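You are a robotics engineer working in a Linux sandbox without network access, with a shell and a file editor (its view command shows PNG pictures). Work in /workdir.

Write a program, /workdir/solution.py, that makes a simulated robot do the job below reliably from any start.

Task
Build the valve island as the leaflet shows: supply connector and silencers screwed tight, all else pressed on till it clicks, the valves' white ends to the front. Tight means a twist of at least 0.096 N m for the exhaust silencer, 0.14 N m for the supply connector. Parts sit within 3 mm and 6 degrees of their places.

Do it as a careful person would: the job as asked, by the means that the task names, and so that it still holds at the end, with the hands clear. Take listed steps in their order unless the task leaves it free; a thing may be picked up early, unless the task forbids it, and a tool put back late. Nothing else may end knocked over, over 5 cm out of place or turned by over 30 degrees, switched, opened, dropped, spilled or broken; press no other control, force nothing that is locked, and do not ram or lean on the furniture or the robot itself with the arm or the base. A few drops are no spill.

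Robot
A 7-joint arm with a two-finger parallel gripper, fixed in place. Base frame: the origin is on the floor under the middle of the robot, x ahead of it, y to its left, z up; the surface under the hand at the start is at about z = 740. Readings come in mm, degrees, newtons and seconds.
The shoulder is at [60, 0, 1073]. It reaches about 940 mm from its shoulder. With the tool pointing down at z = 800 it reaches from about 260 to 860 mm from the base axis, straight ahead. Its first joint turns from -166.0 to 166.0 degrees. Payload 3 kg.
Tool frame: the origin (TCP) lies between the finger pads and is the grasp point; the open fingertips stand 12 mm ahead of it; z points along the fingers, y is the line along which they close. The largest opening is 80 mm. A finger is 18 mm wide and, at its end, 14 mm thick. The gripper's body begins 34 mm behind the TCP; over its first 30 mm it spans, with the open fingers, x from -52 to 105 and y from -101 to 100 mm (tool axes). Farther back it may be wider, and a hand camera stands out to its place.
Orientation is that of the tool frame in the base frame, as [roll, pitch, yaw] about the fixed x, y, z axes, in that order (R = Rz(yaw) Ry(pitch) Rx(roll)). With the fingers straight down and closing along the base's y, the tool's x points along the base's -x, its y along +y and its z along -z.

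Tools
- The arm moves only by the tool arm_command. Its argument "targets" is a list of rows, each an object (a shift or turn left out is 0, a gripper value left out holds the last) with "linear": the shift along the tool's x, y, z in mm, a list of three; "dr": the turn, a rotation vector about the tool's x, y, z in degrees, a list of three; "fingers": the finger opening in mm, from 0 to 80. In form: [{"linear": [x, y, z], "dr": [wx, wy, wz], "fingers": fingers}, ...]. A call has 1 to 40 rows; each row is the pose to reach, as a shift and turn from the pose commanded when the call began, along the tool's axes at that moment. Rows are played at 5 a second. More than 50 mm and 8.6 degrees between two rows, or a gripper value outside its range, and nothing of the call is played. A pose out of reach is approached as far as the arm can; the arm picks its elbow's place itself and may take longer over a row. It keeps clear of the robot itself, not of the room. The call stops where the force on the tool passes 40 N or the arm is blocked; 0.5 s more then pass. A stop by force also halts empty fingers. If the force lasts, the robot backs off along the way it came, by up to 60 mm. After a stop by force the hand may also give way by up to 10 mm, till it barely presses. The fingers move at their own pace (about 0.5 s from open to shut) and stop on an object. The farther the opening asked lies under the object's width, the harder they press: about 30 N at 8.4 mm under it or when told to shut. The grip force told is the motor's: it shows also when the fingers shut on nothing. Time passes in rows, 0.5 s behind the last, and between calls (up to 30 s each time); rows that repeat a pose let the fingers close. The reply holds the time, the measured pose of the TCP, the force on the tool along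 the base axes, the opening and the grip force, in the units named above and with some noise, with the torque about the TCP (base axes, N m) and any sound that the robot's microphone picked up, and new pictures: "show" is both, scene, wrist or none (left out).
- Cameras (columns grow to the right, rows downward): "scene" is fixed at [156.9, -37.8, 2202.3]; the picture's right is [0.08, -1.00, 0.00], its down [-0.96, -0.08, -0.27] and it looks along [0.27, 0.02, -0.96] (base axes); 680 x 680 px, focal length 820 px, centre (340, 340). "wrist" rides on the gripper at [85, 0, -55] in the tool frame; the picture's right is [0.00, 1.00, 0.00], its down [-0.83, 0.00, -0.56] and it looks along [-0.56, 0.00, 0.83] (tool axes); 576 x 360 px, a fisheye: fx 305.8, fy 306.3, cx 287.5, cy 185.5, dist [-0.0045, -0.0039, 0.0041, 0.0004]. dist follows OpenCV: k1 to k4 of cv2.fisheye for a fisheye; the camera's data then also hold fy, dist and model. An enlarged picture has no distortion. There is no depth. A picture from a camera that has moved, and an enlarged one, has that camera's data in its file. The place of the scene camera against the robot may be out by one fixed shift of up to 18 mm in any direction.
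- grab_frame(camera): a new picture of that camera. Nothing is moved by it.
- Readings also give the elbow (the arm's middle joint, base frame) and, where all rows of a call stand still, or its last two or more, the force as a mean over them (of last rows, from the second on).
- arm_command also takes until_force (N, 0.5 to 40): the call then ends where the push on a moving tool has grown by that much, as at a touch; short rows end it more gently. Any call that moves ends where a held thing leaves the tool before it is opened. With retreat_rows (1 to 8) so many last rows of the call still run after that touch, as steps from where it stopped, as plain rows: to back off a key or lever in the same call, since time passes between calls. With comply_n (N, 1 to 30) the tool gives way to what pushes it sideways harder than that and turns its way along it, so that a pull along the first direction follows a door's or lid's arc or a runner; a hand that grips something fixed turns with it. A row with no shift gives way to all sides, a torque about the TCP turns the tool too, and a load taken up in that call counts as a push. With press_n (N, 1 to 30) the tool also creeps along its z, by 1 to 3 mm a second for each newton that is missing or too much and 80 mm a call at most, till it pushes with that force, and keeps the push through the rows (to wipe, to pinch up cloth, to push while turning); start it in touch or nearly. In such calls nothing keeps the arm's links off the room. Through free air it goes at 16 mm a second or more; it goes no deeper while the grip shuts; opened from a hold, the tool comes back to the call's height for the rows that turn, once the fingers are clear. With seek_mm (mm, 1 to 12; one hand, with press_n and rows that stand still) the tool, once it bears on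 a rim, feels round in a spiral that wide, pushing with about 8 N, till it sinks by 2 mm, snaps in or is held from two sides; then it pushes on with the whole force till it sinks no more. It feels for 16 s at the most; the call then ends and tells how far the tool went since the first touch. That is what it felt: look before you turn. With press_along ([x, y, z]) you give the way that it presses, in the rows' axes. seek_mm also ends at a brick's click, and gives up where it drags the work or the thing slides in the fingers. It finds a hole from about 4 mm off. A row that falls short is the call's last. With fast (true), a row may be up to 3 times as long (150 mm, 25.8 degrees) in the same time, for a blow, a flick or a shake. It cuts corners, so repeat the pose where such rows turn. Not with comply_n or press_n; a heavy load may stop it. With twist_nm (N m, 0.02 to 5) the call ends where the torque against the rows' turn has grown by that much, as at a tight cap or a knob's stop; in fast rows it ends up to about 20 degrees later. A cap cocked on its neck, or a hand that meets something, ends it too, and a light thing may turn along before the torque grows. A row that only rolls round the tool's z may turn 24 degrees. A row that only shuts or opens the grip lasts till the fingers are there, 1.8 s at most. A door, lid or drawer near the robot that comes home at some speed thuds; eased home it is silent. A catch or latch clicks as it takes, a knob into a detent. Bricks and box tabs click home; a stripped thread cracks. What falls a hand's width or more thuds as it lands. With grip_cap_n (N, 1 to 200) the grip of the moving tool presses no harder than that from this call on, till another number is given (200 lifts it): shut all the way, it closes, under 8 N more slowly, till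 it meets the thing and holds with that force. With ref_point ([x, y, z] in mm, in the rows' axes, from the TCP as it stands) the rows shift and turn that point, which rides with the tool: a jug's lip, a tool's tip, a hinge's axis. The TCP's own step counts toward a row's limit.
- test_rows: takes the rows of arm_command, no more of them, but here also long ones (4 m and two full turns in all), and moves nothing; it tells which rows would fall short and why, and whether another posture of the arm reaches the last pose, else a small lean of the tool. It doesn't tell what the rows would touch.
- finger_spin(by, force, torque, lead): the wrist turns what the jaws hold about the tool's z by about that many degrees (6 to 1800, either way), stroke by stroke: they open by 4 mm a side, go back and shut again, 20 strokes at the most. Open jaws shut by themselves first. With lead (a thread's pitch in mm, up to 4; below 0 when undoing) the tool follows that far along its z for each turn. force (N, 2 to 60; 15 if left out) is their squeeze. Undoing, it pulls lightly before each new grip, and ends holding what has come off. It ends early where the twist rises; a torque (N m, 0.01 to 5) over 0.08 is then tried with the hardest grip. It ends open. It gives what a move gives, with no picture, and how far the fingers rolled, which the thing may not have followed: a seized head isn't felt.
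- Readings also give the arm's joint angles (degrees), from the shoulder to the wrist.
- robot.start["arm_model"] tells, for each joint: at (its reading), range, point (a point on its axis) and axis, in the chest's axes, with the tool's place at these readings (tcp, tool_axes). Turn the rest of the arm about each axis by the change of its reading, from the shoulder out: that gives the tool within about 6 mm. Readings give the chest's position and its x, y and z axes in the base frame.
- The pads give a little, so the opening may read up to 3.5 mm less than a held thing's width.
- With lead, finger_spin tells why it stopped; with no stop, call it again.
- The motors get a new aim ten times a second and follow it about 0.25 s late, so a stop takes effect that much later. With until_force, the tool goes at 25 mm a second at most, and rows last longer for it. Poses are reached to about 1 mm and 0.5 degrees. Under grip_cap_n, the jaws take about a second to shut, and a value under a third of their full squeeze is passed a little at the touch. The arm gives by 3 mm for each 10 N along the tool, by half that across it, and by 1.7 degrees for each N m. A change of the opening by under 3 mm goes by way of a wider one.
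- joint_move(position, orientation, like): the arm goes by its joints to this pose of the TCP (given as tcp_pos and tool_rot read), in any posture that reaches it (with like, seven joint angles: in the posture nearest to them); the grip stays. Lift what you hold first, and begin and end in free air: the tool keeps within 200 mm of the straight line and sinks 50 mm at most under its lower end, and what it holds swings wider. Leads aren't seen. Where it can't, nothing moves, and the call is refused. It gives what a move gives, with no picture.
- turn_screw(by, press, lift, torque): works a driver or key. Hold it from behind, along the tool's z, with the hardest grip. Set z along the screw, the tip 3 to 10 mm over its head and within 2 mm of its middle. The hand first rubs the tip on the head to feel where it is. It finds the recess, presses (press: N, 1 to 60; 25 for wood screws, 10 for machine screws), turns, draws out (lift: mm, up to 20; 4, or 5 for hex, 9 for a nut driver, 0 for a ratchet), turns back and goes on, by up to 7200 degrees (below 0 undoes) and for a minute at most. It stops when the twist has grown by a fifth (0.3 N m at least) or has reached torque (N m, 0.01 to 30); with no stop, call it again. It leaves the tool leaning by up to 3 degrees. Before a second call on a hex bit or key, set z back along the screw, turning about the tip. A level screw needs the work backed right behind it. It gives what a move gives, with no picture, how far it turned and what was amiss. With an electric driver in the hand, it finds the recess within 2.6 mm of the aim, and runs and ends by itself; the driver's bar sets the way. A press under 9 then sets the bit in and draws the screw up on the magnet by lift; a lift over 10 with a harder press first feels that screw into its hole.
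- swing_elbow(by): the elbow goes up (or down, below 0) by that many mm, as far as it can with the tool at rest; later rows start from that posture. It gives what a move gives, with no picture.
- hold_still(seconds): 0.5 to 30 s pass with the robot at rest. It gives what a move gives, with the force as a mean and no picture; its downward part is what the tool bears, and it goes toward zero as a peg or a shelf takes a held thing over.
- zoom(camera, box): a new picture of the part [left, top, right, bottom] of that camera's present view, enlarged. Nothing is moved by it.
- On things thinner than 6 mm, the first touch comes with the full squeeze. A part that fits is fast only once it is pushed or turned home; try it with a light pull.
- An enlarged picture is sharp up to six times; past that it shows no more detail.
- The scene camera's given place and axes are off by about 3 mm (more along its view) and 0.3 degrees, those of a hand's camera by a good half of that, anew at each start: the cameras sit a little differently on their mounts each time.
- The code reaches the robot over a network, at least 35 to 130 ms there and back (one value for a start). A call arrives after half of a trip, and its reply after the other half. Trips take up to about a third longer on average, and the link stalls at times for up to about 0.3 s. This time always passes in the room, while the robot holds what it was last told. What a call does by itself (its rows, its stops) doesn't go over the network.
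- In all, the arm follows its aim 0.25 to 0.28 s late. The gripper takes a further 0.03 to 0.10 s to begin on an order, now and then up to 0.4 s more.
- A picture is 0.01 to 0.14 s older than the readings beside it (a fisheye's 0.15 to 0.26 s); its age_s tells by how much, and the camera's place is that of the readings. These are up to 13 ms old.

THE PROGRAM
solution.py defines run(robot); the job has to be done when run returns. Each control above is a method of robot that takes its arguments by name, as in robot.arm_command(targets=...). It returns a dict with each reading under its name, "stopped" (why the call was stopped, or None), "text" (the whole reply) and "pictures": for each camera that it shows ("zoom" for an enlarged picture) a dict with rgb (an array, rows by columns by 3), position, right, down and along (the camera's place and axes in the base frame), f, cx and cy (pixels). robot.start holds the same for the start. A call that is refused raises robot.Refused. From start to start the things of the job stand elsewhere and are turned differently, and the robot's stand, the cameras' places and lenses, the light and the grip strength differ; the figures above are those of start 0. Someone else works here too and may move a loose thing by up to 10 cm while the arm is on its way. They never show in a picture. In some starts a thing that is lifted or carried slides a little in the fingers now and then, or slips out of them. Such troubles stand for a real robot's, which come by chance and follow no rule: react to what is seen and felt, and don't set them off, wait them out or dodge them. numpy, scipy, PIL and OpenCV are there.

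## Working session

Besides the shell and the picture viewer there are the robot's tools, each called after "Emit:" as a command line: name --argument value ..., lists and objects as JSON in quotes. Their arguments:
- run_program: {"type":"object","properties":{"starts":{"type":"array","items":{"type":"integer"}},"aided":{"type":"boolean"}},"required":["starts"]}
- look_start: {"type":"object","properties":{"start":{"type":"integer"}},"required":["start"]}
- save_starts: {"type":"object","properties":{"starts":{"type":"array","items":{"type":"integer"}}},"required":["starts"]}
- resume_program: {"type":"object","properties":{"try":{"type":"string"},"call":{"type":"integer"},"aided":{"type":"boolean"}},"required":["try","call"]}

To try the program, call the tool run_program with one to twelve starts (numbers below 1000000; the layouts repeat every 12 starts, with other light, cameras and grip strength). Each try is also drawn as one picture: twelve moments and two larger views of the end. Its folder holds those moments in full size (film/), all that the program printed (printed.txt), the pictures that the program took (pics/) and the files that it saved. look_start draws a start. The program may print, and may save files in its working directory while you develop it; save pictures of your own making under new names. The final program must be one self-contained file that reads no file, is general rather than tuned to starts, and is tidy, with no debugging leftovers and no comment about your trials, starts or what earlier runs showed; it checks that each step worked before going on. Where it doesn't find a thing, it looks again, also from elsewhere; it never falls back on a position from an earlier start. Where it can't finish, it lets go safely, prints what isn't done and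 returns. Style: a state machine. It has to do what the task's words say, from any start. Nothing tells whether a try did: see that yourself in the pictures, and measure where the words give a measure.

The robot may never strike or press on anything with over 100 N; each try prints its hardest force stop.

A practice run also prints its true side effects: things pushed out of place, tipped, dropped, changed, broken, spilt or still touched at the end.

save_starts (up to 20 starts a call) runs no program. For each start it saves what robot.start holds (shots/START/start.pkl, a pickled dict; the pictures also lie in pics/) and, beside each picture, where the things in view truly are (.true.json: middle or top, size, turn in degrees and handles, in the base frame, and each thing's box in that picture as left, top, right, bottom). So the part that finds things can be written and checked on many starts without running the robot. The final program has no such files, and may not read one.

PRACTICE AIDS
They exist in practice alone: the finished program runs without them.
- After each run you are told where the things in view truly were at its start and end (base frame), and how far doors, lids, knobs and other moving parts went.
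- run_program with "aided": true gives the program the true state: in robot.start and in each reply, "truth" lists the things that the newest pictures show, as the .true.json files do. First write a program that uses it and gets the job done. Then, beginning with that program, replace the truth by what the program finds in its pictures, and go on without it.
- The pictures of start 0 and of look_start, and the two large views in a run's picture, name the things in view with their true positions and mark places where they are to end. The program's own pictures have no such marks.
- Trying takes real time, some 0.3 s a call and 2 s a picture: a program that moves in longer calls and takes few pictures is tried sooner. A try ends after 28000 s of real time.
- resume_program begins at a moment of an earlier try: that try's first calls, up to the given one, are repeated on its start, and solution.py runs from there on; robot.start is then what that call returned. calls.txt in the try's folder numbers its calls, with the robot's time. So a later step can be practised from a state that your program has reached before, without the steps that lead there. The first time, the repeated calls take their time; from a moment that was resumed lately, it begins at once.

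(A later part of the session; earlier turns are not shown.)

```bash
cd /workdir; cat dev/src/35_man.py dev/src/40_see.py
```

```text
# ---------------------------------------------------------------- finding the manifold

PITCH, PAD = 34.0, np.array([46.0, 16.0])
STATIONS = [2 * PITCH, PITCH, 0.0, -PITCH, -2 * PITCH]      # across the manifold, stations 1 to 5
DECK = 30.0                                                 # the manifold's top over the table


def greenness(view):
    rgb = cv2.GaussianBlur(view.rgb.astype(np.float32), (0, 0), 0.7)
    return (rgb[..., 1] - np.maximum(rgb[..., 0], rgb[..., 2] * 0.9)) / (rgb[..., 1] + 8)


def spot_manifold(view, height):
    """The manifold's pose from its row of green seals and the dark sockets behind them, or None.

    Its frame lies on the middle seal, x to the back and y to the supply port."""
    green = (greenness(view) > 0.2).astype(np.uint8)
    grey = view.rgb.astype(np.float32).mean(2)
    count, _, stats, centres = cv2.connectedComponentsWithStats(green)
    blobs = [view.onto(centres[k], height) for k in range(1, count) if stats[k, 4] > 60]
    inside = np.array([[x, y + side, 0] for y in STATIONS for x in (-18, 0, 19) for side in (-5, 5)])
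    beside = np.array([[x, y + side, 0] for y in STATIONS for x in (-18, 0, 19) for side in (-15, 15)])
    sockets = np.array([[x, y + side, 4] for y in STATIONS for x in (33, 40, 47) for side in (-11, 11)])
    best, found = 0.7, None
    for a, b in itertools.permutations(blobs, 2):
        steps = round(norm(b - a) / PITCH)
        if not 2 <= steps <= 4 or abs(norm(b - a) / steps - PITCH) > 3:
            continue
        for first in range(5 - steps):
            pose = shift(*(a + b) / 2) @ turn(z=bearing(b - a) - 90) @ shift(y=(2 - first - steps / 2) * PITCH)
            seen = [view.project(moved(pose, points)) for points in (inside, beside, sockets, sockets * [-1, 1, 1])]
            if not view.shows(seen[0]).all():
                continue
            score = sample(green, seen[0]).mean() - sample(green, seen[1]).mean()
            if score > best and sample(grey, seen[2]).mean() < sample(grey, seen[3]).mean():
                best, found = score, pose
    return found


def seal_outline():
    """Points on the seals' edges and the outward directions there, in the manifold's frame."""
    points, normals = [], []
    for y, side in itertools.product(STATIONS, (-1, 1)):
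        for t in np.linspace(-0.42, 0.42, 8):
            points.append([t * PAD[0], y + side * PAD[1] / 2, 0])
            normals.append([0, side, 0])
        for t in np.linspace(-0.35, 0.35, 5):
            points.append([side * PAD[0] / 2, y + t * PAD[1], 0])
            normals.append([side, 0, 0])
    return np.array(points), np.array(normals, float)


def seal_edges(view, points, normals, reach):
    """Where the picture shows those edges: which were found, their pixels and their normals."""
    pixels = view.project(points)
    along = unit(view.project(points + 0.1 * np.cross(normals, UP)) - pixels)
    across = along[:, ::-1] * [1, -1]
    across *= np.sign(((view.project(points + 0.1 * normals) - pixels) * across).sum(1))[:, None]
    steps = np.arange(-reach, reach + 0.1, 0.25)
    lines = pixels[:, None] + across[:, None] * steps[:, None]
    level = cv2.GaussianBlur(view.rgb.astype(np.float32).mean(2), (0, 0), 0.8)
    rise = np.gradient(map_coordinates(level, [lines[..., 1], lines[..., 0]], mode='nearest'), axis=1)
    green = sample(greenness(view), np.stack([lines - 3 * across[:, None], lines + 3 * across[:, None]]))
    rise *= (green[0] > 0.15) & (green[1] < 0.15)
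    peak = rise.argmax(1)
    good = view.shows(lines, 3).all(1) & (rise.max(1) > 0.8) & (peak > 0) & (peak < len(steps) - 1)
    return good, pixels + across * steps[peak, None], across


def calibrate(views, manifold, felt=False):
    """Fits the camera's mount and the manifold's pose to the seals' edges in all views.

    Returns both and the median miss in pixels. A height that was felt is kept."""
    points, normals = seal_outline()
    priors = np.array([0.1, 0.1, 0.1, 0.3, 0.3, 0.3, 0.01, 0.01, 0.01, 0.01, 0.01])

    def unpack(x):
        for view in views:
            view.remount(MOUNT @ nudge(x[:6]))
        pose = manifold @ shift(x[6], x[7], 0 if felt else x[8]) @ turn(z=x[9])
        return pose, moved(pose, points + normals * x[10])

    def misses(x):
        world = unpack(x)[1]
        return np.concatenate([((view.project(world) - pixels) * across).sum(1)[good]
                               for view, (good, pixels, across) in zip(views, edges)] + [x * priors])

    x = np.zeros(11)
    for reach in (18, 12, 6, 3, 3):
        pose, world = unpack(x)
        edges = [seal_edges(view, world, normals @ pose[:3, :3].T, reach) for view in views]
        fit = least_squares(misses, x, loss='cauchy', f_scale=reach / 8)
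        x = fit.x
    enough = sum(good.sum() > 30 for good, _, _ in edges) >= 3
    return MOUNT @ nudge(x[:6]), unpack(x)[0], np.median(abs(fit.fun)) if enough else math.inf



# ---------------------------------------------------------------- finding parts

def outline(kind, eye):
    """The points of a part's pieces that an eye (in the part's frame) sees on their outlines."""
    found = []
    for piece in kind.pieces:
        facing = ((eye - piece.edges[:, :1]) * piece.edges[:, 2:]).sum(2) > 0
        creased = ((piece.edges[:, 2] * piece.edges[:, 3]).sum(1) < 0.6) & (piece.colour == 'metal')
        edges = piece.edges[(facing[:, 0] != facing[:, 1]) | creased & facing[:, 0]]
        for other in kind.pieces:
            if other is not piece:
                edges = edges[~other.hides(edges[:, 0], eye)]
        if len(edges):
            found.append((piece, edges))
    return found


def find_edges(view, kind, pose, reach):
    """Looks across the part's outlines for its edges, so many pixels either way.

    Returns the outline's points, the pixels found for them, the normals there and how sure each is."""
    steps = np.arange(-reach - 3, reach + 3.1, 0.5)
    rows = [np.zeros((0, 8))]
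    for piece, edges in outline(kind, moved(inv(pose), view.eye)):
        pixels = view.project(moved(pose, edges[:, 0]))
        across = unit(view.project(moved(pose, edges[:, 0] + 0.1 * edges[:, 1])) - pixels)[:, ::-1] * [1, -1]
        across *= np.sign(((pixels - view.project(moved(pose, piece.corners.mean(0)))) * across).sum(1))[:, None]
        lines = pixels[:, None] + across[:, None] * steps[:, None]
        level = sample(view.level, lines)
        rise = norm(level[:, 2:] - level[:, :-2], axis=2)
        before, here, after = rise[:, 4:-6], rise[:, 5:-5], rise[:, 6:-4]
        merit = here / (here + 0.03) * (here >= before) * (here > after) / (1 + (steps[6:-6] / reach) ** 2)
        if piece.colour in view.colour:
            member = sample(view.colour[piece.colour], lines)
            inner, outer = (member[:, :-12] + member[:, 2:-10]) / 2, (member[:, 12:] + member[:, 10:-2]) / 2
            merit *= 0.1 + 0.9 * inner * (1 - 0.85 * outer)
        else:
            merit *= 0.4 * here / (here + 0.03)
        at = np.arange(len(lines)), merit.argmax(1)
        offset = steps[6:-6][at[1]] + 0.25 * (after - before)[at] / np.maximum((2 * here - after - before)[at], 1e-6)
        seen = view.shows(pixels, 4) & (sample(view.clear, lines[:, [4, len(steps) // 2, -5]]).min(1) > 0)
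        rows.append(np.column_stack([edges[:, 0], pixels + across * offset[:, None], across, merit[at]])[seen])
    rows = np.concatenate(rows)
    return rows[:, :3], rows[:, 3:5], rows[:, 5:7], rows[:, 7]


def fit_edges(views, kind, pose, slack, reaches=(5.0, 3.0, 1.5, 0.8), frame=None):
    """Moves the part till its outlines lie on the pictures' edges.

    The slack is how far (mm, degrees) it may well be off, along the axes of the frame (else the base's).
    Returns the pose and the mean sureness of the edges that then fit."""
    centre = moved(pose, kind.centre)
    frame = shift(*centre) if frame is None else frame
    within = inv(frame) @ pose
    slack, x, support = np.array(slack, float), np.zeros(6), 0.0

    def misses(x):
        moved_pose = frame @ nudge(x * slack) @ within
        return np.concatenate([((view.project(moved(moved_pose, points)) - pixels) * across).sum(1)
                               for view, (points, pixels, across, _) in zip(views, edges)])

    for reach in reaches:
        spans = [max(2, round(reach * view.scale(centre))) for view in views]
        edges = [find_edges(view, kind, frame @ nudge(x * slack) @ within, span) for view, span in zip(views, spans)]
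        sure = np.concatenate([found[3] for found in edges])
        widths = np.concatenate([np.full(len(found[3]), span / 3) for found, span in zip(edges, spans)])
        if len(sure) < 10:
            return pose, 0.0
        slopes = np.column_stack([(misses(x + 0.01 * step) - misses(x)) / 0.01 for step in np.eye(6)])
        for widen in (3, 2, 1.4, 1, 1):
            miss = misses(x)
            weights = sure / (1 + (miss / widths / widen) ** 2) ** 2 / (2 * widths) ** 2
            x -= np.linalg.solve((slopes.T * weights) @ slopes + np.eye(6), (slopes.T * weights) @ miss + x)
        support = np.mean(sure * (abs(misses(x)) < 1.5 * widths))
    return frame @ nudge(x * slack) @ within, support


def stencils(view, kind, pose, origin, zoom, size):
    """Masks of the part's colours as the view would show them, and a band round its own colour."""
    eye = moved(inv(pose), view.eye)
    axis = 0 if kind.symmetry == 360 else 2

    def order(piece):
        if piece.colour == 'yellow':
            return 1.0 if eye[2] > kind.height else -math.inf
        return -abs(eye[axis] - np.clip(eye[axis], piece.corners[:, axis].min(), piece.corners[:, axis].max()))

    names = sorted({piece.colour for piece in kind.pieces})
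    labels = np.zeros((size, size), np.uint8)
    for piece in sorted(kind.pieces, key=order):
        corners = ((view.project(moved(pose, piece.corners)) - origin) * zoom + size // 2) * 16
        cv2.fillConvexPoly(labels, cv2.convexHull(corners.astype(np.int32)), names.index(piece.colour) + 1, shift=4)
    masks = {name: np.float32(labels == k + 1) for k, name in enumerate(names) if name != 'metal'}
    inner = cv2.dilate(masks[kind.colour], np.ones((3, 3)))
    return masks, cv2.dilate(inner, cv2.getStructuringElement(cv2.MORPH_ELLIPSE, (7, 7))) - inner


class Matcher:
    """Scores how well a part's colours would fit one view, anywhere within a radius of a point."""
    GRAIN, SIZE = 0.8, 101      # mm to the pixel, and the stencils' width

    def __init__(self, view, kind, point, radius):
        self.view, self.kind = view, kind
        self.zoom = 1 / (self.GRAIN * view.scale(point))
        self.origin, self.half = view.project(point), self.SIZE // 2 + int(1.3 * radius / self.GRAIN)
        warp = np.column_stack([np.eye(2) * self.zoom, self.half - self.origin * self.zoom])
        self.maps = {name: cv2.warpAffine(view.colour[name] * view.clear, warp, (2 * self.half + 1,) * 2)
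                     for name in {piece.colour for piece in kind.pieces} - {'metal'}}

    def scores(self, pose, centres):
        """The fit of the part in this attitude, with its centre at each of these points."""
        middle = self.view.project(moved(pose, self.kind.centre))
        masks, band = stencils(self.view, self.kind, pose, middle, self.zoom, self.SIZE)
        areas = {name: mask.sum() for name, mask in masks.items() if mask.sum() > 3 and name != 'yellow'}
        if self.kind.colour not in areas:
            return np.zeros(centres.shape[:-1])
        total = sum(area ** 0.5 for area in areas.values())
        kernels = {name: masks[name] / (area ** 0.5 * total) for name, area in areas.items()}
        kernels[self.kind.colour] -= 0.7 * band / band.sum()
        if 'yellow' in masks:
            far = cv2.erode(1 - masks['yellow'], np.ones((3, 3))) * masks[self.kind.colour]
            kernels['yellow'] = 0.1 * masks['yellow'] / max(masks['yellow'].sum(), 20) - 0.004 * far
        fits = sum(cv2.matchTemplate(self.maps[name], np.float32(kernel), cv2.TM_CCORR)
                   for name, kernel in kernels.items())
        return sample(fits, (self.view.project(centres) - self.origin) * self.zoom + self.half - self.SIZE // 2)


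def likeness(views, thing):
    """How well the part's colours fit the views where it is said to be (0 to 1)."""
    return float(np.mean([Matcher(view, thing.kind, thing.centre, 2).scores(thing.pose, thing.centre[None])[0]
                          for view in views]))


def settle(views, kind, pose, table):
    """Refines a rough pose. A part that is all but level is taken to be so, and to rest on the table if it nearly does."""
    pose, support = fit_edges(views, kind, pose, [4, 4, 4, 8, 8, 8])
    rests = np.concatenate([np.eye(3), -np.eye(3)])
    down = pose[:3, :3] @ rests[(rests @ pose[2, :3]).argmax()]
    if angle(down, UP) < (2.5 if kind.boxy else 6):
        centre = moved(pose, kind.centre)
        pose = shift(*centre) @ swing(down, UP) @ shift(*-centre) @ pose
        above = Thing(kind, pose).lowest - table
        resting = abs(above) < 2
        pose, support = fit_edges(views, kind, shift(z=-above * resting) @ pose,
                                  [2, 2, 0.1 if resting else 2, 0.01, 0.01, 4], (1.5, 0.8))
    thing = Thing(kind, pose)
    thing.score = 0.6 * likeness(views, thing) + 0.6 * support
    return thing


def rough_poses(views, kind, point, radius, attitudes, places):
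    """The best fits of the part's colours among these attitudes, each at the centres that places gives for it."""
    matchers = [Matcher(view, kind, point, radius) for view in views]
    found = []
    for attitude in attitudes:
        pose = attitude @ shift(*-kind.centre)
        centres = places(pose)
        scores = sum(matcher.scores(shift(*point) @ pose, centres) for matcher in matchers) / len(views)
        scores -= 0.002 * (centres[..., 2] - centres[..., 2].min())
        found.append((scores.max(), shift(*centres.reshape(-1, 3)[scores.argmax()]) @ pose))
    found.sort(key=lambda entry: -entry[0])
    return [pose for score, pose in found[:5] if score > max(0.2, found[0][0] - 0.12)]


def locate(views, kind, point, table):
    """The likeliest pose of such a part near the point, as a Thing."""
    span = np.arange(-22, 22.1, 1.0)
    grid = np.stack(np.meshgrid(point[0] + span, point[1] + span, table + np.array([0, 5, 9, 18, DECK])), -1)
    grid = grid.reshape(len(span), -1, 3)
    best = Thing(kind, shift(*point), 0.0)
    for rank, attitudes in enumerate(kind.attitudes()):
        bar = best.score + 0.03 * (rank > 0)
        for pose in rough_poses(views, kind, point, 37, attitudes, lambda rest: grid - UP * Thing(kind, rest).lowest):
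            thing = settle(views, kind, pose, table)
            if thing.score > max(bar, best.score) and thing.lowest > table - 5:
                best = thing
        if best.score > 0.8:
            break
    return best


def mark_contrast(views, thing):
    """How plainly the part's mark stands out where it should be; None if no view faces it."""
    point, normal = thing.mark
    circle = np.array([moved(turn(z=spin), [1, 0, 0]) for spin in range(0, 360, 20)]) @ thing.pose[:3, :3].T
    found = []
    for view in views:
        if angle(view.eye - point, normal) < 66 and view.sees(point, 8):
            spot, ring = (np.median(sample(view.level[..., 1], view.project(point + radius * circle))) for radius in (1.2, 6))
            found.append(math.log((spot + 0.03) / (ring + 0.03)) * (1 if thing.kind.mark[2] else -1))
    return max(found, default=None)


def pad_frame(tool):
    """The tool's frame, turned about the line of the pads till its z points as far up as it can."""
    up = unit(UP - tool[:3, 1] * tool[2, 1])
    frame = tool.copy()
    frame[:3, :3] = np.column_stack([np.cross(tool[:3, 1], up), tool[:3, 1], up])
    return frame


def way_out(tool):
    """Upward, along the pads."""
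    return pad_frame(tool)[:3, 2]


def slide_of(view, thing):
    """How far a held part has slid down between the pads, and how well its outline then meets the picture's edges."""
    slides = np.arange(-1, 20, 0.5)
    edges = np.concatenate([edges for _, edges in outline(thing.kind, moved(inv(thing.pose), view.eye))])
    points = moved(thing.pose, edges[:, 0]) - slides[:, None, None] * way_out(view.tool)
    pixels = view.project(points)
    across = unit(view.project(points + 0.1 * edges[:, 1] @ thing.pose[:3, :3].T) - pixels)[..., ::-1] * [1, -1]
    log = cv2.GaussianBlur(np.log(view.level + 0.05), (0, 0), 1.0)
    levels = [sample(log, pixels + step * across) for step in (-3.5, -1.5, 0.5, -0.5, 1.5, 3.5)]
    rise = np.max([norm(after - before, axis=-1) for before, after in zip(levels[:3], levels[3:])], 0)
    weights = sample(view.clear, pixels) * across[..., 1] ** 2
    fits = (weights * rise / (rise + 0.15)).sum(1) / (weights.sum(1) + 2) + 0.03 * (abs(slides) <= 1)
    return slides[fits.argmax()], fits.max()
```

```bash
cd /workdir; cat dev/src/45_room.py dev/src/50_arm.py dev/src/60_plan.py
```

```text
# ---------------------------------------------------------------- what stands on the table

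SURE = 0.48     # the score from which a part counts as seen


class Box:
    def __init__(self, pose, *spans):
        spans = np.array(spans, float)
        self.pose, self.half = pose @ shift(*spans.mean(1)), np.ptp(spans, axis=1) / 2

    @property
    def corners(self):
        return moved(self.pose, list(itertools.product(*zip(-self.half, self.half))))

    def crossed(self, a, b):
        """Whether the straight line between the two points passes through the box."""
        a, b = moved(inv(self.pose), [a, b])
        shares = (np.array([-self.half, self.half]) - a) / np.where(abs(b - a) < 1e-6, 1e-6, b - a)
        return max(shares.min(0).max(), 0) < min(shares.max(0).min(), 1)


def bounds(thing):
    return Box(thing.pose, *zip(thing.kind.corners.min(0), thing.kind.corners.max(0)))


def clearance(boxes, others):
    """The least gap between two sets of boxes; below 0 where they overlap."""
    a, b = np.array([box.pose for box in boxes])[:, None], np.array([box.pose for box in others])[None]
    axes_a, axes_b = np.broadcast_arrays(a[..., :3, :3].swapaxes(2, 3), b[..., :3, :3].swapaxes(2, 3))
    crossed = np.cross(axes_a[:, :, :, None], axes_b[:, :, None]).reshape(len(boxes), len(others), 9, 3)
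    crossed = np.where(norm(crossed, axis=3, keepdims=True) > 0.01, unit(crossed), UP)
    axes = np.concatenate([axes_a, axes_b, crossed], 2)
    gaps = abs(axes @ (a - b)[..., :3, 3:])
    gaps -= abs(axes @ a[..., :3, :3]) @ np.array([box.half for box in boxes])[:, None, :, None]
    gaps -= abs(axes @ b[..., :3, :3]) @ np.array([box.half for box in others])[None, :, :, None]
    return float(gaps.max(2).min())


class Room:
    """The manifold, the leaflet, the trays and the parts, as last seen."""
    LEAFLET_WIDTH, LEAFLET_HEIGHT, LEAFLET_LEAN = 420.0, 300.0, 18.0
    BEHIND, ASIDE = 450.0, 635.0    # the hand keeps within this much of the manifold: walls may stand beyond

    def __init__(self, manifold):
        self.manifold = manifold
        self.table = manifold[2, 3] - DECK
        self.top = Box(shift(z=self.table), (-2000, 2000), (-2000, 2000), (-50, -0.6))
        self.walls = [Box(manifold, (self.BEHIND, 900), (-900, 900), (-DECK, 900))]
        self.walls += [Box(manifold, (-900, 900), (side * self.ASIDE, side * 900), (-DECK, 900)) for side in (-1, 1)]
        self.body = Box(manifold, (-57, 60), (-147, 147), (-DECK, 0))
        self.feet = Box(manifold, (-57, 60), (-166, 166), (-DECK, 7 - DECK))
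        self.sockets = Box(manifold, (25, 55), (-81, 81), (0, 6))
        self.leaflet, self.trays = [], []
        self.loose, self.fitted = [], []

    def obstacles(self, near=None, but=None):
        """All as boxes, the table first; of the parts only those near a point, if one is given."""
        things = [bounds(thing) for thing in self.loose + self.fitted
                  if thing is not but and (near is None or norm(thing.centre - near) < 220)]
        return [self.top, self.body, self.feet, self.sockets] + self.walls + self.leaflet + self.trays + things

    def free_spots(self, thing):
        """Open places on the table within easy reach, the best first."""
        obstacles, spots = self.obstacles(but=thing)[1:], []
        for x, y in itertools.product(range(-240, 100, 20), range(-400, 401, 20)):
            spot = moved(self.manifold, [x, y, -DECK])
            out = norm((spot - SHOULDER)[:2])
            if 340 < out < 640:
                gap = clearance([Box(placed(self.manifold, spot), (-1, 1), (-1, 1), (0, 60))], obstacles)
                if gap > 50:
                    edge = max(0, -x - 180) + max(0, abs(y) - 300)
                    spots.append((max(0, 110 - gap) + 0.3 * abs(out - 500) + 0.6 * edge
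                                  + 0.08 * norm(spot - thing.centre), spot))
        spots.sort(key=lambda entry: entry[0])
        best = []
        for _, spot in spots:
            if all(norm(spot - other) > 80 for other in best):
                best.append(spot)
        return best

    def plan_view(self, views, images, height, cell):
        """The mean of the views' images as they fall on a level plane, on a grid in the manifold's frame."""
        grid = np.stack(np.meshgrid(np.arange(-400, 400, cell), np.arange(-650, 650, cell), height - DECK,
                                    indexing='ij'), -1)[:, :, 0]
        points = moved(self.manifold, grid)
        total = count = 0
        for view, image in zip(views, images):
            pixels = view.project(points)
            seen = view.shows(pixels) * sample(view.clear * (1 - view.cover([self.body.corners], 2)), pixels)
            total, count = total + seen * sample(image, pixels), count + seen
        return np.float32(total / np.maximum(count, 1)), grid

    def find_leaflet(self, views):
        """Its foot is the nearest long straight line on the table behind the manifold."""
        edges = []
        for view in views:
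            step = cv2.morphologyEx(np.log(view.level[..., 1] + 0.05), cv2.MORPH_GRADIENT, np.ones((3, 3)))
            patches = np.maximum(view.colour['slate'], view.colour['black'])
            patches = cv2.dilate(cv2.erode(patches, np.ones((5, 5))), np.ones((17, 17)))
            edges.append(np.float32((step > 0.07) & (patches < 0.5)))
        image, grid = self.plan_view(views, edges, 0, 2.0)
        middle, lines = (image.shape[1] / 2, image.shape[0] / 2), []
        for yaw in np.arange(-25, 25.1, 0.5):
            turned = cv2.warpAffine(image, cv2.getRotationMatrix2D(middle, -yaw, 1), image.shape[::-1])
            share = cv2.blur(turned, (int(self.LEAFLET_WIDTH / 2), 1), borderType=cv2.BORDER_CONSTANT)
            lines += [(share[row].max(), yaw, grid[row, share[row].argmax()]) for row in range(len(share))
                      if grid[row, 0, 0] > 70 and share[row].max() > 0.6]
        if not lines:
            return False
        nearest = min(foot[0] for _, _, foot in lines)
        _, yaw, foot = max((line for line in lines if line[2][0] < nearest + 6), key=lambda line: line[0])
        pose = self.manifold @ turn(z=yaw) @ shift(*foot) @ turn(y=self.LEAFLET_LEAN)
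        half = self.LEAFLET_WIDTH / 2 + 8
        self.leaflet = [Box(pose, (-5, 60), (-half, half), (0, self.LEAFLET_HEIGHT))]
        return True

    def find_trays(self, views):
        """The wide grey patch is the valves' shallow tray, any other a rack."""
        images = [view.colour['slate'] * (1 - view.cover([box.corners for box in self.leaflet])) for view in views]
        self.trays = []
        for height, shallow in ((8, True), (18, False)):
            image, grid = self.plan_view(views, images, height, 2.0)
            mask = cv2.morphologyEx(np.uint8(image > 0.4), cv2.MORPH_OPEN, np.ones((3, 3)))
            for contour in cv2.findContours(mask, cv2.RETR_EXTERNAL, cv2.CHAIN_APPROX_SIMPLE)[0]:
                corners = grid[contour[:, 0, 1], contour[:, 0, 0], :2]
                middle, size, yaw = cv2.minAreaRect(np.float32(corners))
                if not 80 < min(size) <= max(size) < 300 or (max(size) > 208) != shallow:
                    continue
                pose = self.manifold @ shift(*middle, -DECK) @ turn(z=yaw)
                x, y = np.array(size) / 2 + 1.5
                if shallow:
                    self.trays += [Box(pose, xs, ys, (0, height)) for side in (-1, 1) for xs, ys in (
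                        ((side * (x - 7), side * x), (-y, y)), ((-x, x), (side * (y - 7), side * y)))]
                self.trays.append(Box(pose, (-x, x), (-y, y), (0, 5 if shallow else height)))

    def fixed_colours(self, view, colour):
        """The mask of what has this colour and is no loose part."""
        hulls = [box.corners for box in self.leaflet] + [bounds(thing).corners for thing in self.fitted]
        if colour in ('green', 'brown'):
            hulls += [Box(self.manifold, (-24, 24), (y - 9, y + 9), (0, 6 if colour == 'brown' else 0)).corners
                      for y in STATIONS]
        if colour == 'black':
            foot = np.array([[x, y, z] for x in (-57, 60) for y, z in ((146, 0), (146, -DECK), (166, 5 - DECK), (166, -DECK))])
            hulls += [self.sockets.corners] + [moved(self.manifold, foot * [1, side, 1]) for side in (-1, 1)]
        return view.cover(hulls, 2)

    def find_parts(self, views, known=()):
        """All loose parts that the views show, beyond those known."""
        found = list(known)
        tried = []
        for kind in KINDS:
            patches = []
            for view in views:
                mask = np.uint8(view.colour[kind.colour] > 0.5) * view.clear * (1 - self.fixed_colours(view, kind.colour))
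                if kind is COIL:
                    mask = cv2.morphologyEx(mask, cv2.MORPH_OPEN, np.ones((5, 5)))
                count, labels, stats, _ = cv2.connectedComponentsWithStats(mask)
                patches += [(view, np.argwhere(labels == k)[:, ::-1]) for k in range(1, count) if stats[k, 4] > 15]
            for view, pixels in sorted(patches, key=lambda patch: -len(patch[1])):
                for _ in range(3):
                    explained = view.cover([bounds(thing).corners for thing in found], 3)
                    pixels = pixels[explained[pixels[:, 1], pixels[:, 0]] == 0]
                    if not len(pixels):
                        break
                    point = view.onto(pixels[norm(pixels - pixels.mean(0), axis=1).argmin()], self.table + 22)
                    area = len(pixels) / view.scale(point) ** 2
                    if not kind.patch[0] < area < kind.patch[1] or not self.in_reach(point) \
                            or any(kind is other and norm(point - spot) < 8 for other, spot in tried):
                        break
                    tried.append((kind, point))
                    showing = sorted((other for other in views if other.sees(point, 12)), key=lambda other: -other.scale(point))
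                    thing = locate(showing[:3], kind, point, self.table) if showing else None
                    if not thing or thing.score < SURE or any(norm(thing.centre - other.centre) < 11 for other in found):
                        break
                    found.append(thing)
        return found[len(known):]

    def update(self, views, sure=None):
        """Takes in new pictures: drops the parts that they plainly don't show, and adds those that are new."""
        def gone(thing):
            if sure and norm(thing.centre - sure.centre) < 11:
                return True
            around = self.obstacles(thing.centre, thing)[1:]
            showing = [view for view in views if view.sees(thing.centre, 25)
                       and not any(box.crossed(thing.centre, view.eye) for box in around)]
            return bool(showing) and max(likeness([view], thing) for view in showing) < 0.3

        self.loose = [thing for thing in self.loose if not gone(thing)] + ([sure] if sure else [])
        self.loose += self.find_parts(views, self.loose)

    @staticmethod
    def in_reach(point):
        return 200 < norm((point - SHOULDER)[:2]) < 930

# ---------------------------------------------------------------- the arm

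SHOULDER = np.array([60.0, 0.0, 1073.0])
REACH = 708.0
ROLL_MIDDLE, ROLL_SPAN = 45.0, 150.0     # headings that the last joint allows, against the arm's bearing


def roll(tool):
    """The tool's heading against the arm's bearing, in the last joint's range."""
    return wrap(split(tool)[1] - bearing(tool[:3, 3] - SHOULDER), ROLL_MIDDLE)


def reach(tool):
    """How far the wrist stands from the shoulder."""
    flange = tool[:3, 3] - 207 * tool[:3, 2] - SHOULDER
    along = flange @ tool[:3, 2]
    return math.hypot(along, norm(flange - along * tool[:3, 2]) - 88)


def drawn_in(tool, by):
    """The same attitude, nearer to the robot."""
    return shift(*-by * unit((tool[:3, 3] - SHOULDER) * [1, 1, 0])) @ tool


def hand(tool, opening):
    """The fingers, the gripper's body, the camera and the wrist as boxes."""
    boxes = []
    for side in (-1, 1):
        knuckle = tool @ shift(0, side * (opening / 2 + 14.3), -4)
        boxes += [Box(knuckle, (-9, 9), (0, -side * 14.3), (0, 16)),
                  Box(knuckle @ turn(x=side * 30), (-11, 11), (0, -side * 13), (-30, 0))]
    return boxes + [Box(tool, *spans) for spans in (
        ((-23, 23), (-103, 103), (-100, -34)), ((-54, 110), (-22, 22), (-100, -48)),
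        ((-33, 33), (-103, 103), (-100, -64)), ((-55, 55), (-55, 55), (-270, -100)))]


def between(start, end, step=45.0, twist=8.0):
    """Poses along the straight line, rolling the way round that the last joint allows."""
    (slant0, heading0), (slant1, _) = split(start), split(end)
    spin = roll(end) - roll(start) + wrap(bearing(end[:3, 3] - SHOULDER) - bearing(start[:3, 3] - SHOULDER))
    if norm(rotvec(inv(start) @ end)) < 25:
        spin = wrap(spin)
    way = end[:3, 3] - start[:3, 3]
    count = max(1, math.ceil(max(norm(way) / step, math.hypot(spin, norm(slant1 - slant0)) * 1.05 / twist)))
    if norm(slant1 - slant0) > 5:
        count = max(count, math.ceil((abs(spin) + norm(slant1 - slant0)) / twist))
    return [shift(*start[:3, 3] + way * t) @ turn(*slant0 + (slant1 - slant0) * t) @ turn(z=heading0 + spin * t) @ DOWN
            for t in np.arange(1, count + 1) / count]


class Arm:
    """Keeps the latest readings and turns poses in the base frame into rows."""

    def __init__(self, robot):
        self.robot = robot
        self.heard = ''
        self.pops = []          # where the tool was when a part was heard to come loose
        self.note(robot.start)

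    def note(self, reply):
        self.pose = shift(*reply['tcp_pos'])
        self.pose[:3, :3] = Rotation.from_euler('xyz', reply['tool_rot'], degrees=True).as_matrix()
        self.gap = reply['finger_gap']
        self.force = np.array(reply.get('mean force', reply['wrist_force']), float)
        self.joints = reply['joint angles']
        self.stopped = reply['stopped'] or ''
        self.heard += str(reply.get('heard', ''))
        if 'pop' in str(reply.get('heard', '')):
            self.pops.append(self.point)
        return reply

    @property
    def point(self):
        return self.pose[:3, 3].copy()

    def rows(self, poses, fingers=None):
        steps = [inv(self.pose) @ pose for pose in poses]
        grip = {} if fingers is None else {'fingers': float(np.clip(fingers, 0, 80))}
        return [dict(linear=step[:3, 3].tolist(), dr=rotvec(step).tolist(), **grip) for step in steps]

    def reaches(self, stops):
        """Whether the arm can go through these poses, one after the other."""
        poses = [self.pose]
        for stop in stops:
            poses += between(poses[-1], stop, 300, 30)
        return 'would fall short' not in self.robot.test_rows(targets=self.rows(poses[1:41]))

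    def play(self, poses, fingers=None, **options):
        """Runs through the poses; False if the arm was stopped on the way."""
        while poses:
            count = 1
            while count < min(len(poses), 40) and norm(rotvec(inv(self.pose) @ poses[count])) < 165:
                count += 1
            self.note(self.robot.arm_command(targets=self.rows(poses[:count], fingers), **options))
            if self.stopped:
                return False
            poses = poses[count:]
            if poses:
                poses = between(self.pose, poses[0])[:-1] + poses
        return True

    def move(self, pose, step=45.0, fingers=None, **options):
        return self.play(between(self.pose, pose, step) + [pose], fingers, **options)

    def grip(self, opening, rows=2, **options):
        self.note(self.robot.arm_command(targets=[dict(fingers=float(np.clip(opening, 0, 80)))] * rows, **options))

    @property
    def twisted(self):
        """Whether the elbow has wandered far from its place over the line to the hand."""
        return max(abs(self.joints[0] - bearing(self.point - SHOULDER)), abs(self.joints[2])) > 65

    def untwist(self):
        angles = Rotation.from_matrix(self.pose[:3, :3]).as_euler('xyz', degrees=True)
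        like = [bearing(self.point - SHOULDER), 0, 0, 120, 0, 60, -roll(self.pose)]
        self.note(self.robot.joint_move(position=self.point.tolist(), orientation=angles.tolist(), like=like))



# ---------------------------------------------------------------- planning

ON_A_SIDE = [turn(x=90), turn(x=-90), turn(y=90), turn(y=-90)]


@dataclass
class Grip:
    cost: float
    hold: np.ndarray        # the tool in the part's frame
    width: float            # of the part between the pads
    skew: float             # by how much more it stands out, if it is taken askew
    opening: float = 0.0


@dataclass
class Plan:
    """How a part is taken and where it goes: to its seat, or to a free spot for a new grip."""
    cost: float
    grip: Grip
    goal: np.ndarray        # the part's pose at the end
    release: float
    seated: bool


def stance(tool, width, spares, obstacles, least):
    """What it costs to stand there with the fingers open round this width, and the best opening for it."""
    span, turned = reach(tool), roll(tool)
    found = math.inf, width
    if span < REACH and abs(turned - ROLL_MIDDLE) < ROLL_SPAN:
        cost = 0.2 * max(0, span - 680) + 0.01 * abs(turned - 20) + 0.06 * angle(tool[:3, 2], -UP)
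        for spare in spares:
            gap = clearance(hand(tool, width + spare), obstacles)
            if gap >= least:
                found = min(found, (cost + max(0, 6 - min(gap, spare / 2)), width + spare))
            if gap > spare / 2 or gap < -12:
                break
    return found


def grips(thing, awkward):
    """The ways to grip a part as it lies; the awkward ones are off its middle or askew."""
    kind, upright = thing.kind, thing.tilt < 35
    up = thing.pose[2, :3]
    asides = (-4.5, 0, 4.5) if awkward else (0,)
    skews = (-26, -13, 0, 13, 26) if awkward and kind.boxy else (0,)
    places = list(itertools.product((0, 3, 6), (0,)) if upright else itertools.product((-8, -4, 0, 4), (0, 3, 6)))
    floor = thing.lowest - thing.pose[2, 3]
    for headings, width, breadth in kind.faces:
        if not kind.boxy and 35 < thing.tilt < 145:
            headings, breadth = (bearing(up), bearing(-up)), 0
        face = np.array([[u, 0, z] for u in np.linspace(-breadth, breadth, breadth + 1) for z in np.arange(*kind.flank)])
        for heading, lean in itertools.product(headings, range(-180, 180, 10)):
            attitude = turn(z=heading) @ DOWN @ turn(y=lean)
            if abs(up @ attitude[:3, 1]) > 0.45 or angle(attitude[:3, 2], -up) > (42 if upright else 62):
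                continue
            rise = unit(up - attitude[:3, 1] * (up @ attitude[:3, 1]))
            for (off, lift), aside in itertools.product(places, asides):
                height = kind.grip + off if thing.tilt < 145 else off + 8
                tips = 12 * abs(up @ attitude[:3, 2]) + 9 * abs(up @ attitude[:3, 0])
                lift += 0 if upright else max(0, floor + 1.2 + tips - height * up[2])
                hold = placed(attitude, height * UP + lift * rise + aside * np.cross(rise, attitude[:3, 1]))
                touch = moved(inv(hold) @ turn(z=heading), face)[:, ::2]
                touch = touch[(abs(touch[:, 0]) <= 8.5) & (touch[:, 1] >= -7.5) & (touch[:, 1] <= 11.5)]
                extent = norm(np.ptp(touch, axis=0)) if len(touch) else 0
                cost = 0.3 * abs(off) + 0.5 * max(0, 14 - extent) + 0.03 * abs(lean) + 0.4 * abs(aside)
                for skew in skews if extent >= 7 else ():
                    if not skew or width < 30:
                        slope = math.radians(abs(skew))
                        wider = width / math.cos(slope) + (18 + 2 * abs(aside)) * math.tan(slope) - width
                        about = shift(*kind.centre) @ turn(*up * skew) @ shift(*-kind.centre)
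                        yield Grip(cost + 0.3 * abs(skew), about @ hold, width, wider)


def seatings(room, thing, seat, picks):
    """The plans that bring the part straight to its seat. What is screwed must be held on the tool's axis."""
    kind, around = thing.kind, room.obstacles(seat[:3, 3], thing)
    fit = [grip for grip in picks if not grip.skew and angle(grip.hold[:3, 2], -UP) < (1 if kind.twist else 31)
           and not (kind.twist and norm(grip.hold[:2, 3]) > 0.5) and thing.tilt < 35]
    for grip in fit[:80]:
        spins = range(0, 360, kind.symmetry) if kind.boxy else np.arange(-90, 91, 30) - split(grip.hold)[1]
        for goal in (seat @ turn(z=spin) for spin in spins):
            strain, release = stance(goal @ grip.hold, grip.width, (12, 8, 5.5, 1.7), around, 0.5)
            yield Plan(grip.cost + strain + 0.1 * angle(grip.hold[:3, 2], -UP), grip, goal, release, True)


def rightings(room, thing):
    """The grips of a lying part in which it can be stood on the table."""
    return [grip for grip in grips(thing, False) if abs(grip.hold[2, 1]) < 0.1 and angle(grip.hold[:3, 2], -UP) < 62
            and clearance(hand(shift(z=room.table) @ grip.hold, 60), [room.top]) > 1.5]


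def relays(room, thing, picks, rests):
    """The plans that set the part down on a free spot, in one of these attitudes; if lying, so that it can be righted."""
    spots = room.free_spots(thing)[:2]
    for rest in rests:
        rest = shift(z=-Thing(thing.kind, rest).lowest) @ rest
        fit = [grip for grip in picks if abs((rest @ grip.hold)[2, 1]) < 0.1 and angle((rest @ grip.hold)[:3, 2], -UP) < 62
               and clearance(hand(shift(z=room.table) @ rest @ grip.hold, 60), [room.top]) > 1.5]
        lying = rest[2, 2] < 0.5
        onward = rightings(room, Thing(thing.kind, rest)) if fit and lying else []
        for spot, yaw in itertools.product(spots if fit else (), range(-180, 180, 30)):
            around, goal = room.obstacles(spot, thing), placed(room.manifold, spot) @ turn(z=yaw) @ rest
            later = min([40 * lying] + [stance(goal @ grip.hold, grip.width, (16,), around, 1.5)[0] for grip in onward])
            for grip in fit[:40]:
                strain, release = stance(goal @ grip.hold, grip.width + grip.skew, (16,), around, 1.5)
                yield Plan(grip.cost + strain + later + 0.01 * abs(yaw) * thing.kind.boxy, grip, goal, release, False)


def cheapest(options, count, limit=math.inf):
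    return sorted((option for option in options if option.cost < limit), key=lambda option: option.cost)[:count]


def plans(room, thing, seat):
    """Ways to get the part on, the best first: to its seat if it can be, else upright to a free spot, else there at all."""
    around = room.obstacles(thing.centre, thing)
    for awkward in (False, True):
        picks = list(grips(thing, awkward))
        for grip in picks:
            strain, grip.opening = stance(thing.pose @ grip.hold, grip.width + grip.skew, (16, 11, 7), around, 1.5)
            grip.cost += strain
        picks = cheapest(picks, 1000)
        yield from cheapest(seatings(room, thing, seat, picks), 12, 30)
        yield from cheapest(relays(room, thing, picks, [turn()]), 40)
    if thing.tilt > 35:
        yield from cheapest(relays(room, thing, picks, ON_A_SIDE), 40)


def aimed(point, heading, slope, distance, off=0.0):
    """The tool's pose that sets the camera so far from the point, looking down on it at this angle from the plumb.

    The point then lies by off degrees toward the top of the picture."""
    tool = tool_at((0, 0, 0), heading, 34.2 - slope - off)
    ray = moved(turn(z=heading) @ turn(y=-slope), -UP)
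    return placed(tool, point - distance * ray - (tool @ MOUNT)[:3, 3])


def viewpoints(room, thing, distance=195.0):
    """Two poses from which the hand camera sees the part well, from different sides."""
    point = thing.centre
    around = room.obstacles(point, thing)
    marks = [point + UP * rise for rise in (-6, 4, 12)]
    options = []
    for heading, (slope, off) in itertools.product(range(-90, 121, 30), ((12, 12), (24, 10), (36, 0), (50, -5))):
        tool = aimed(point, bearing(point - SHOULDER) + heading, slope, distance, off)
        if reach(tool) < REACH - 5 and clearance(hand(tool, 80), around) > 20:
            eye = (tool @ MOUNT)[:3, 3]
            hidden = np.mean([any(box.crossed(mark, eye) for box in around[1:]) for mark in marks])
            options.append((10 * hidden + abs(heading) / 60 + abs(slope - 26) / 12, tool, eye))
    pairs = [(a[0] + b[0] + 0.3 * max(0, 24 - angle(a[2] - point, b[2] - point)), a[1], b[1])
             for a, b in itertools.combinations(options, 2)]
    if not pairs:
        return viewpoints(room, thing, distance + 40) if distance < 350 else []
    return min(pairs, key=lambda pair: pair[0])[1:]


def route(room, start, end, opening, held=None):
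    """Stops on a clear way: up, across and down, drawn in toward the robot where the leaflet asks for it."""
    obstacles = room.obstacles()
    found = None
    for cruise, back in ((115, 0), (150, 0), (115, 60), (150, 60), (150, 130), (200, 130), (260, 180)):
        first, last = (shift(*way_out(pose) * max(0, room.table + cruise - pose[2, 3])) @ pose for pose in (start, end))
        stops = [first] + [drawn_in(pose, back) if back and reach(pose) > 480 else pose for pose in (first, last)] + [last]
        while max(map(reach, stops)) > REACH + 4:
            stops = [drawn_in(pose, 5) if reach(pose) > REACH + 4 else pose for pose in stops]
        poses = [pose for a, b in zip(stops, stops[1:]) for pose in between(a, b, 30, 10)]
        gap = min(clearance(hand(pose, opening) + ([bounds(Thing(held.kind, pose @ held.pose))] if held else []), obstacles)
                  for pose in poses)
        if found is None or gap > found[0] + 1:
            found = gap, stops + [end]
        if gap > 10:
            break
    return found[1]
```

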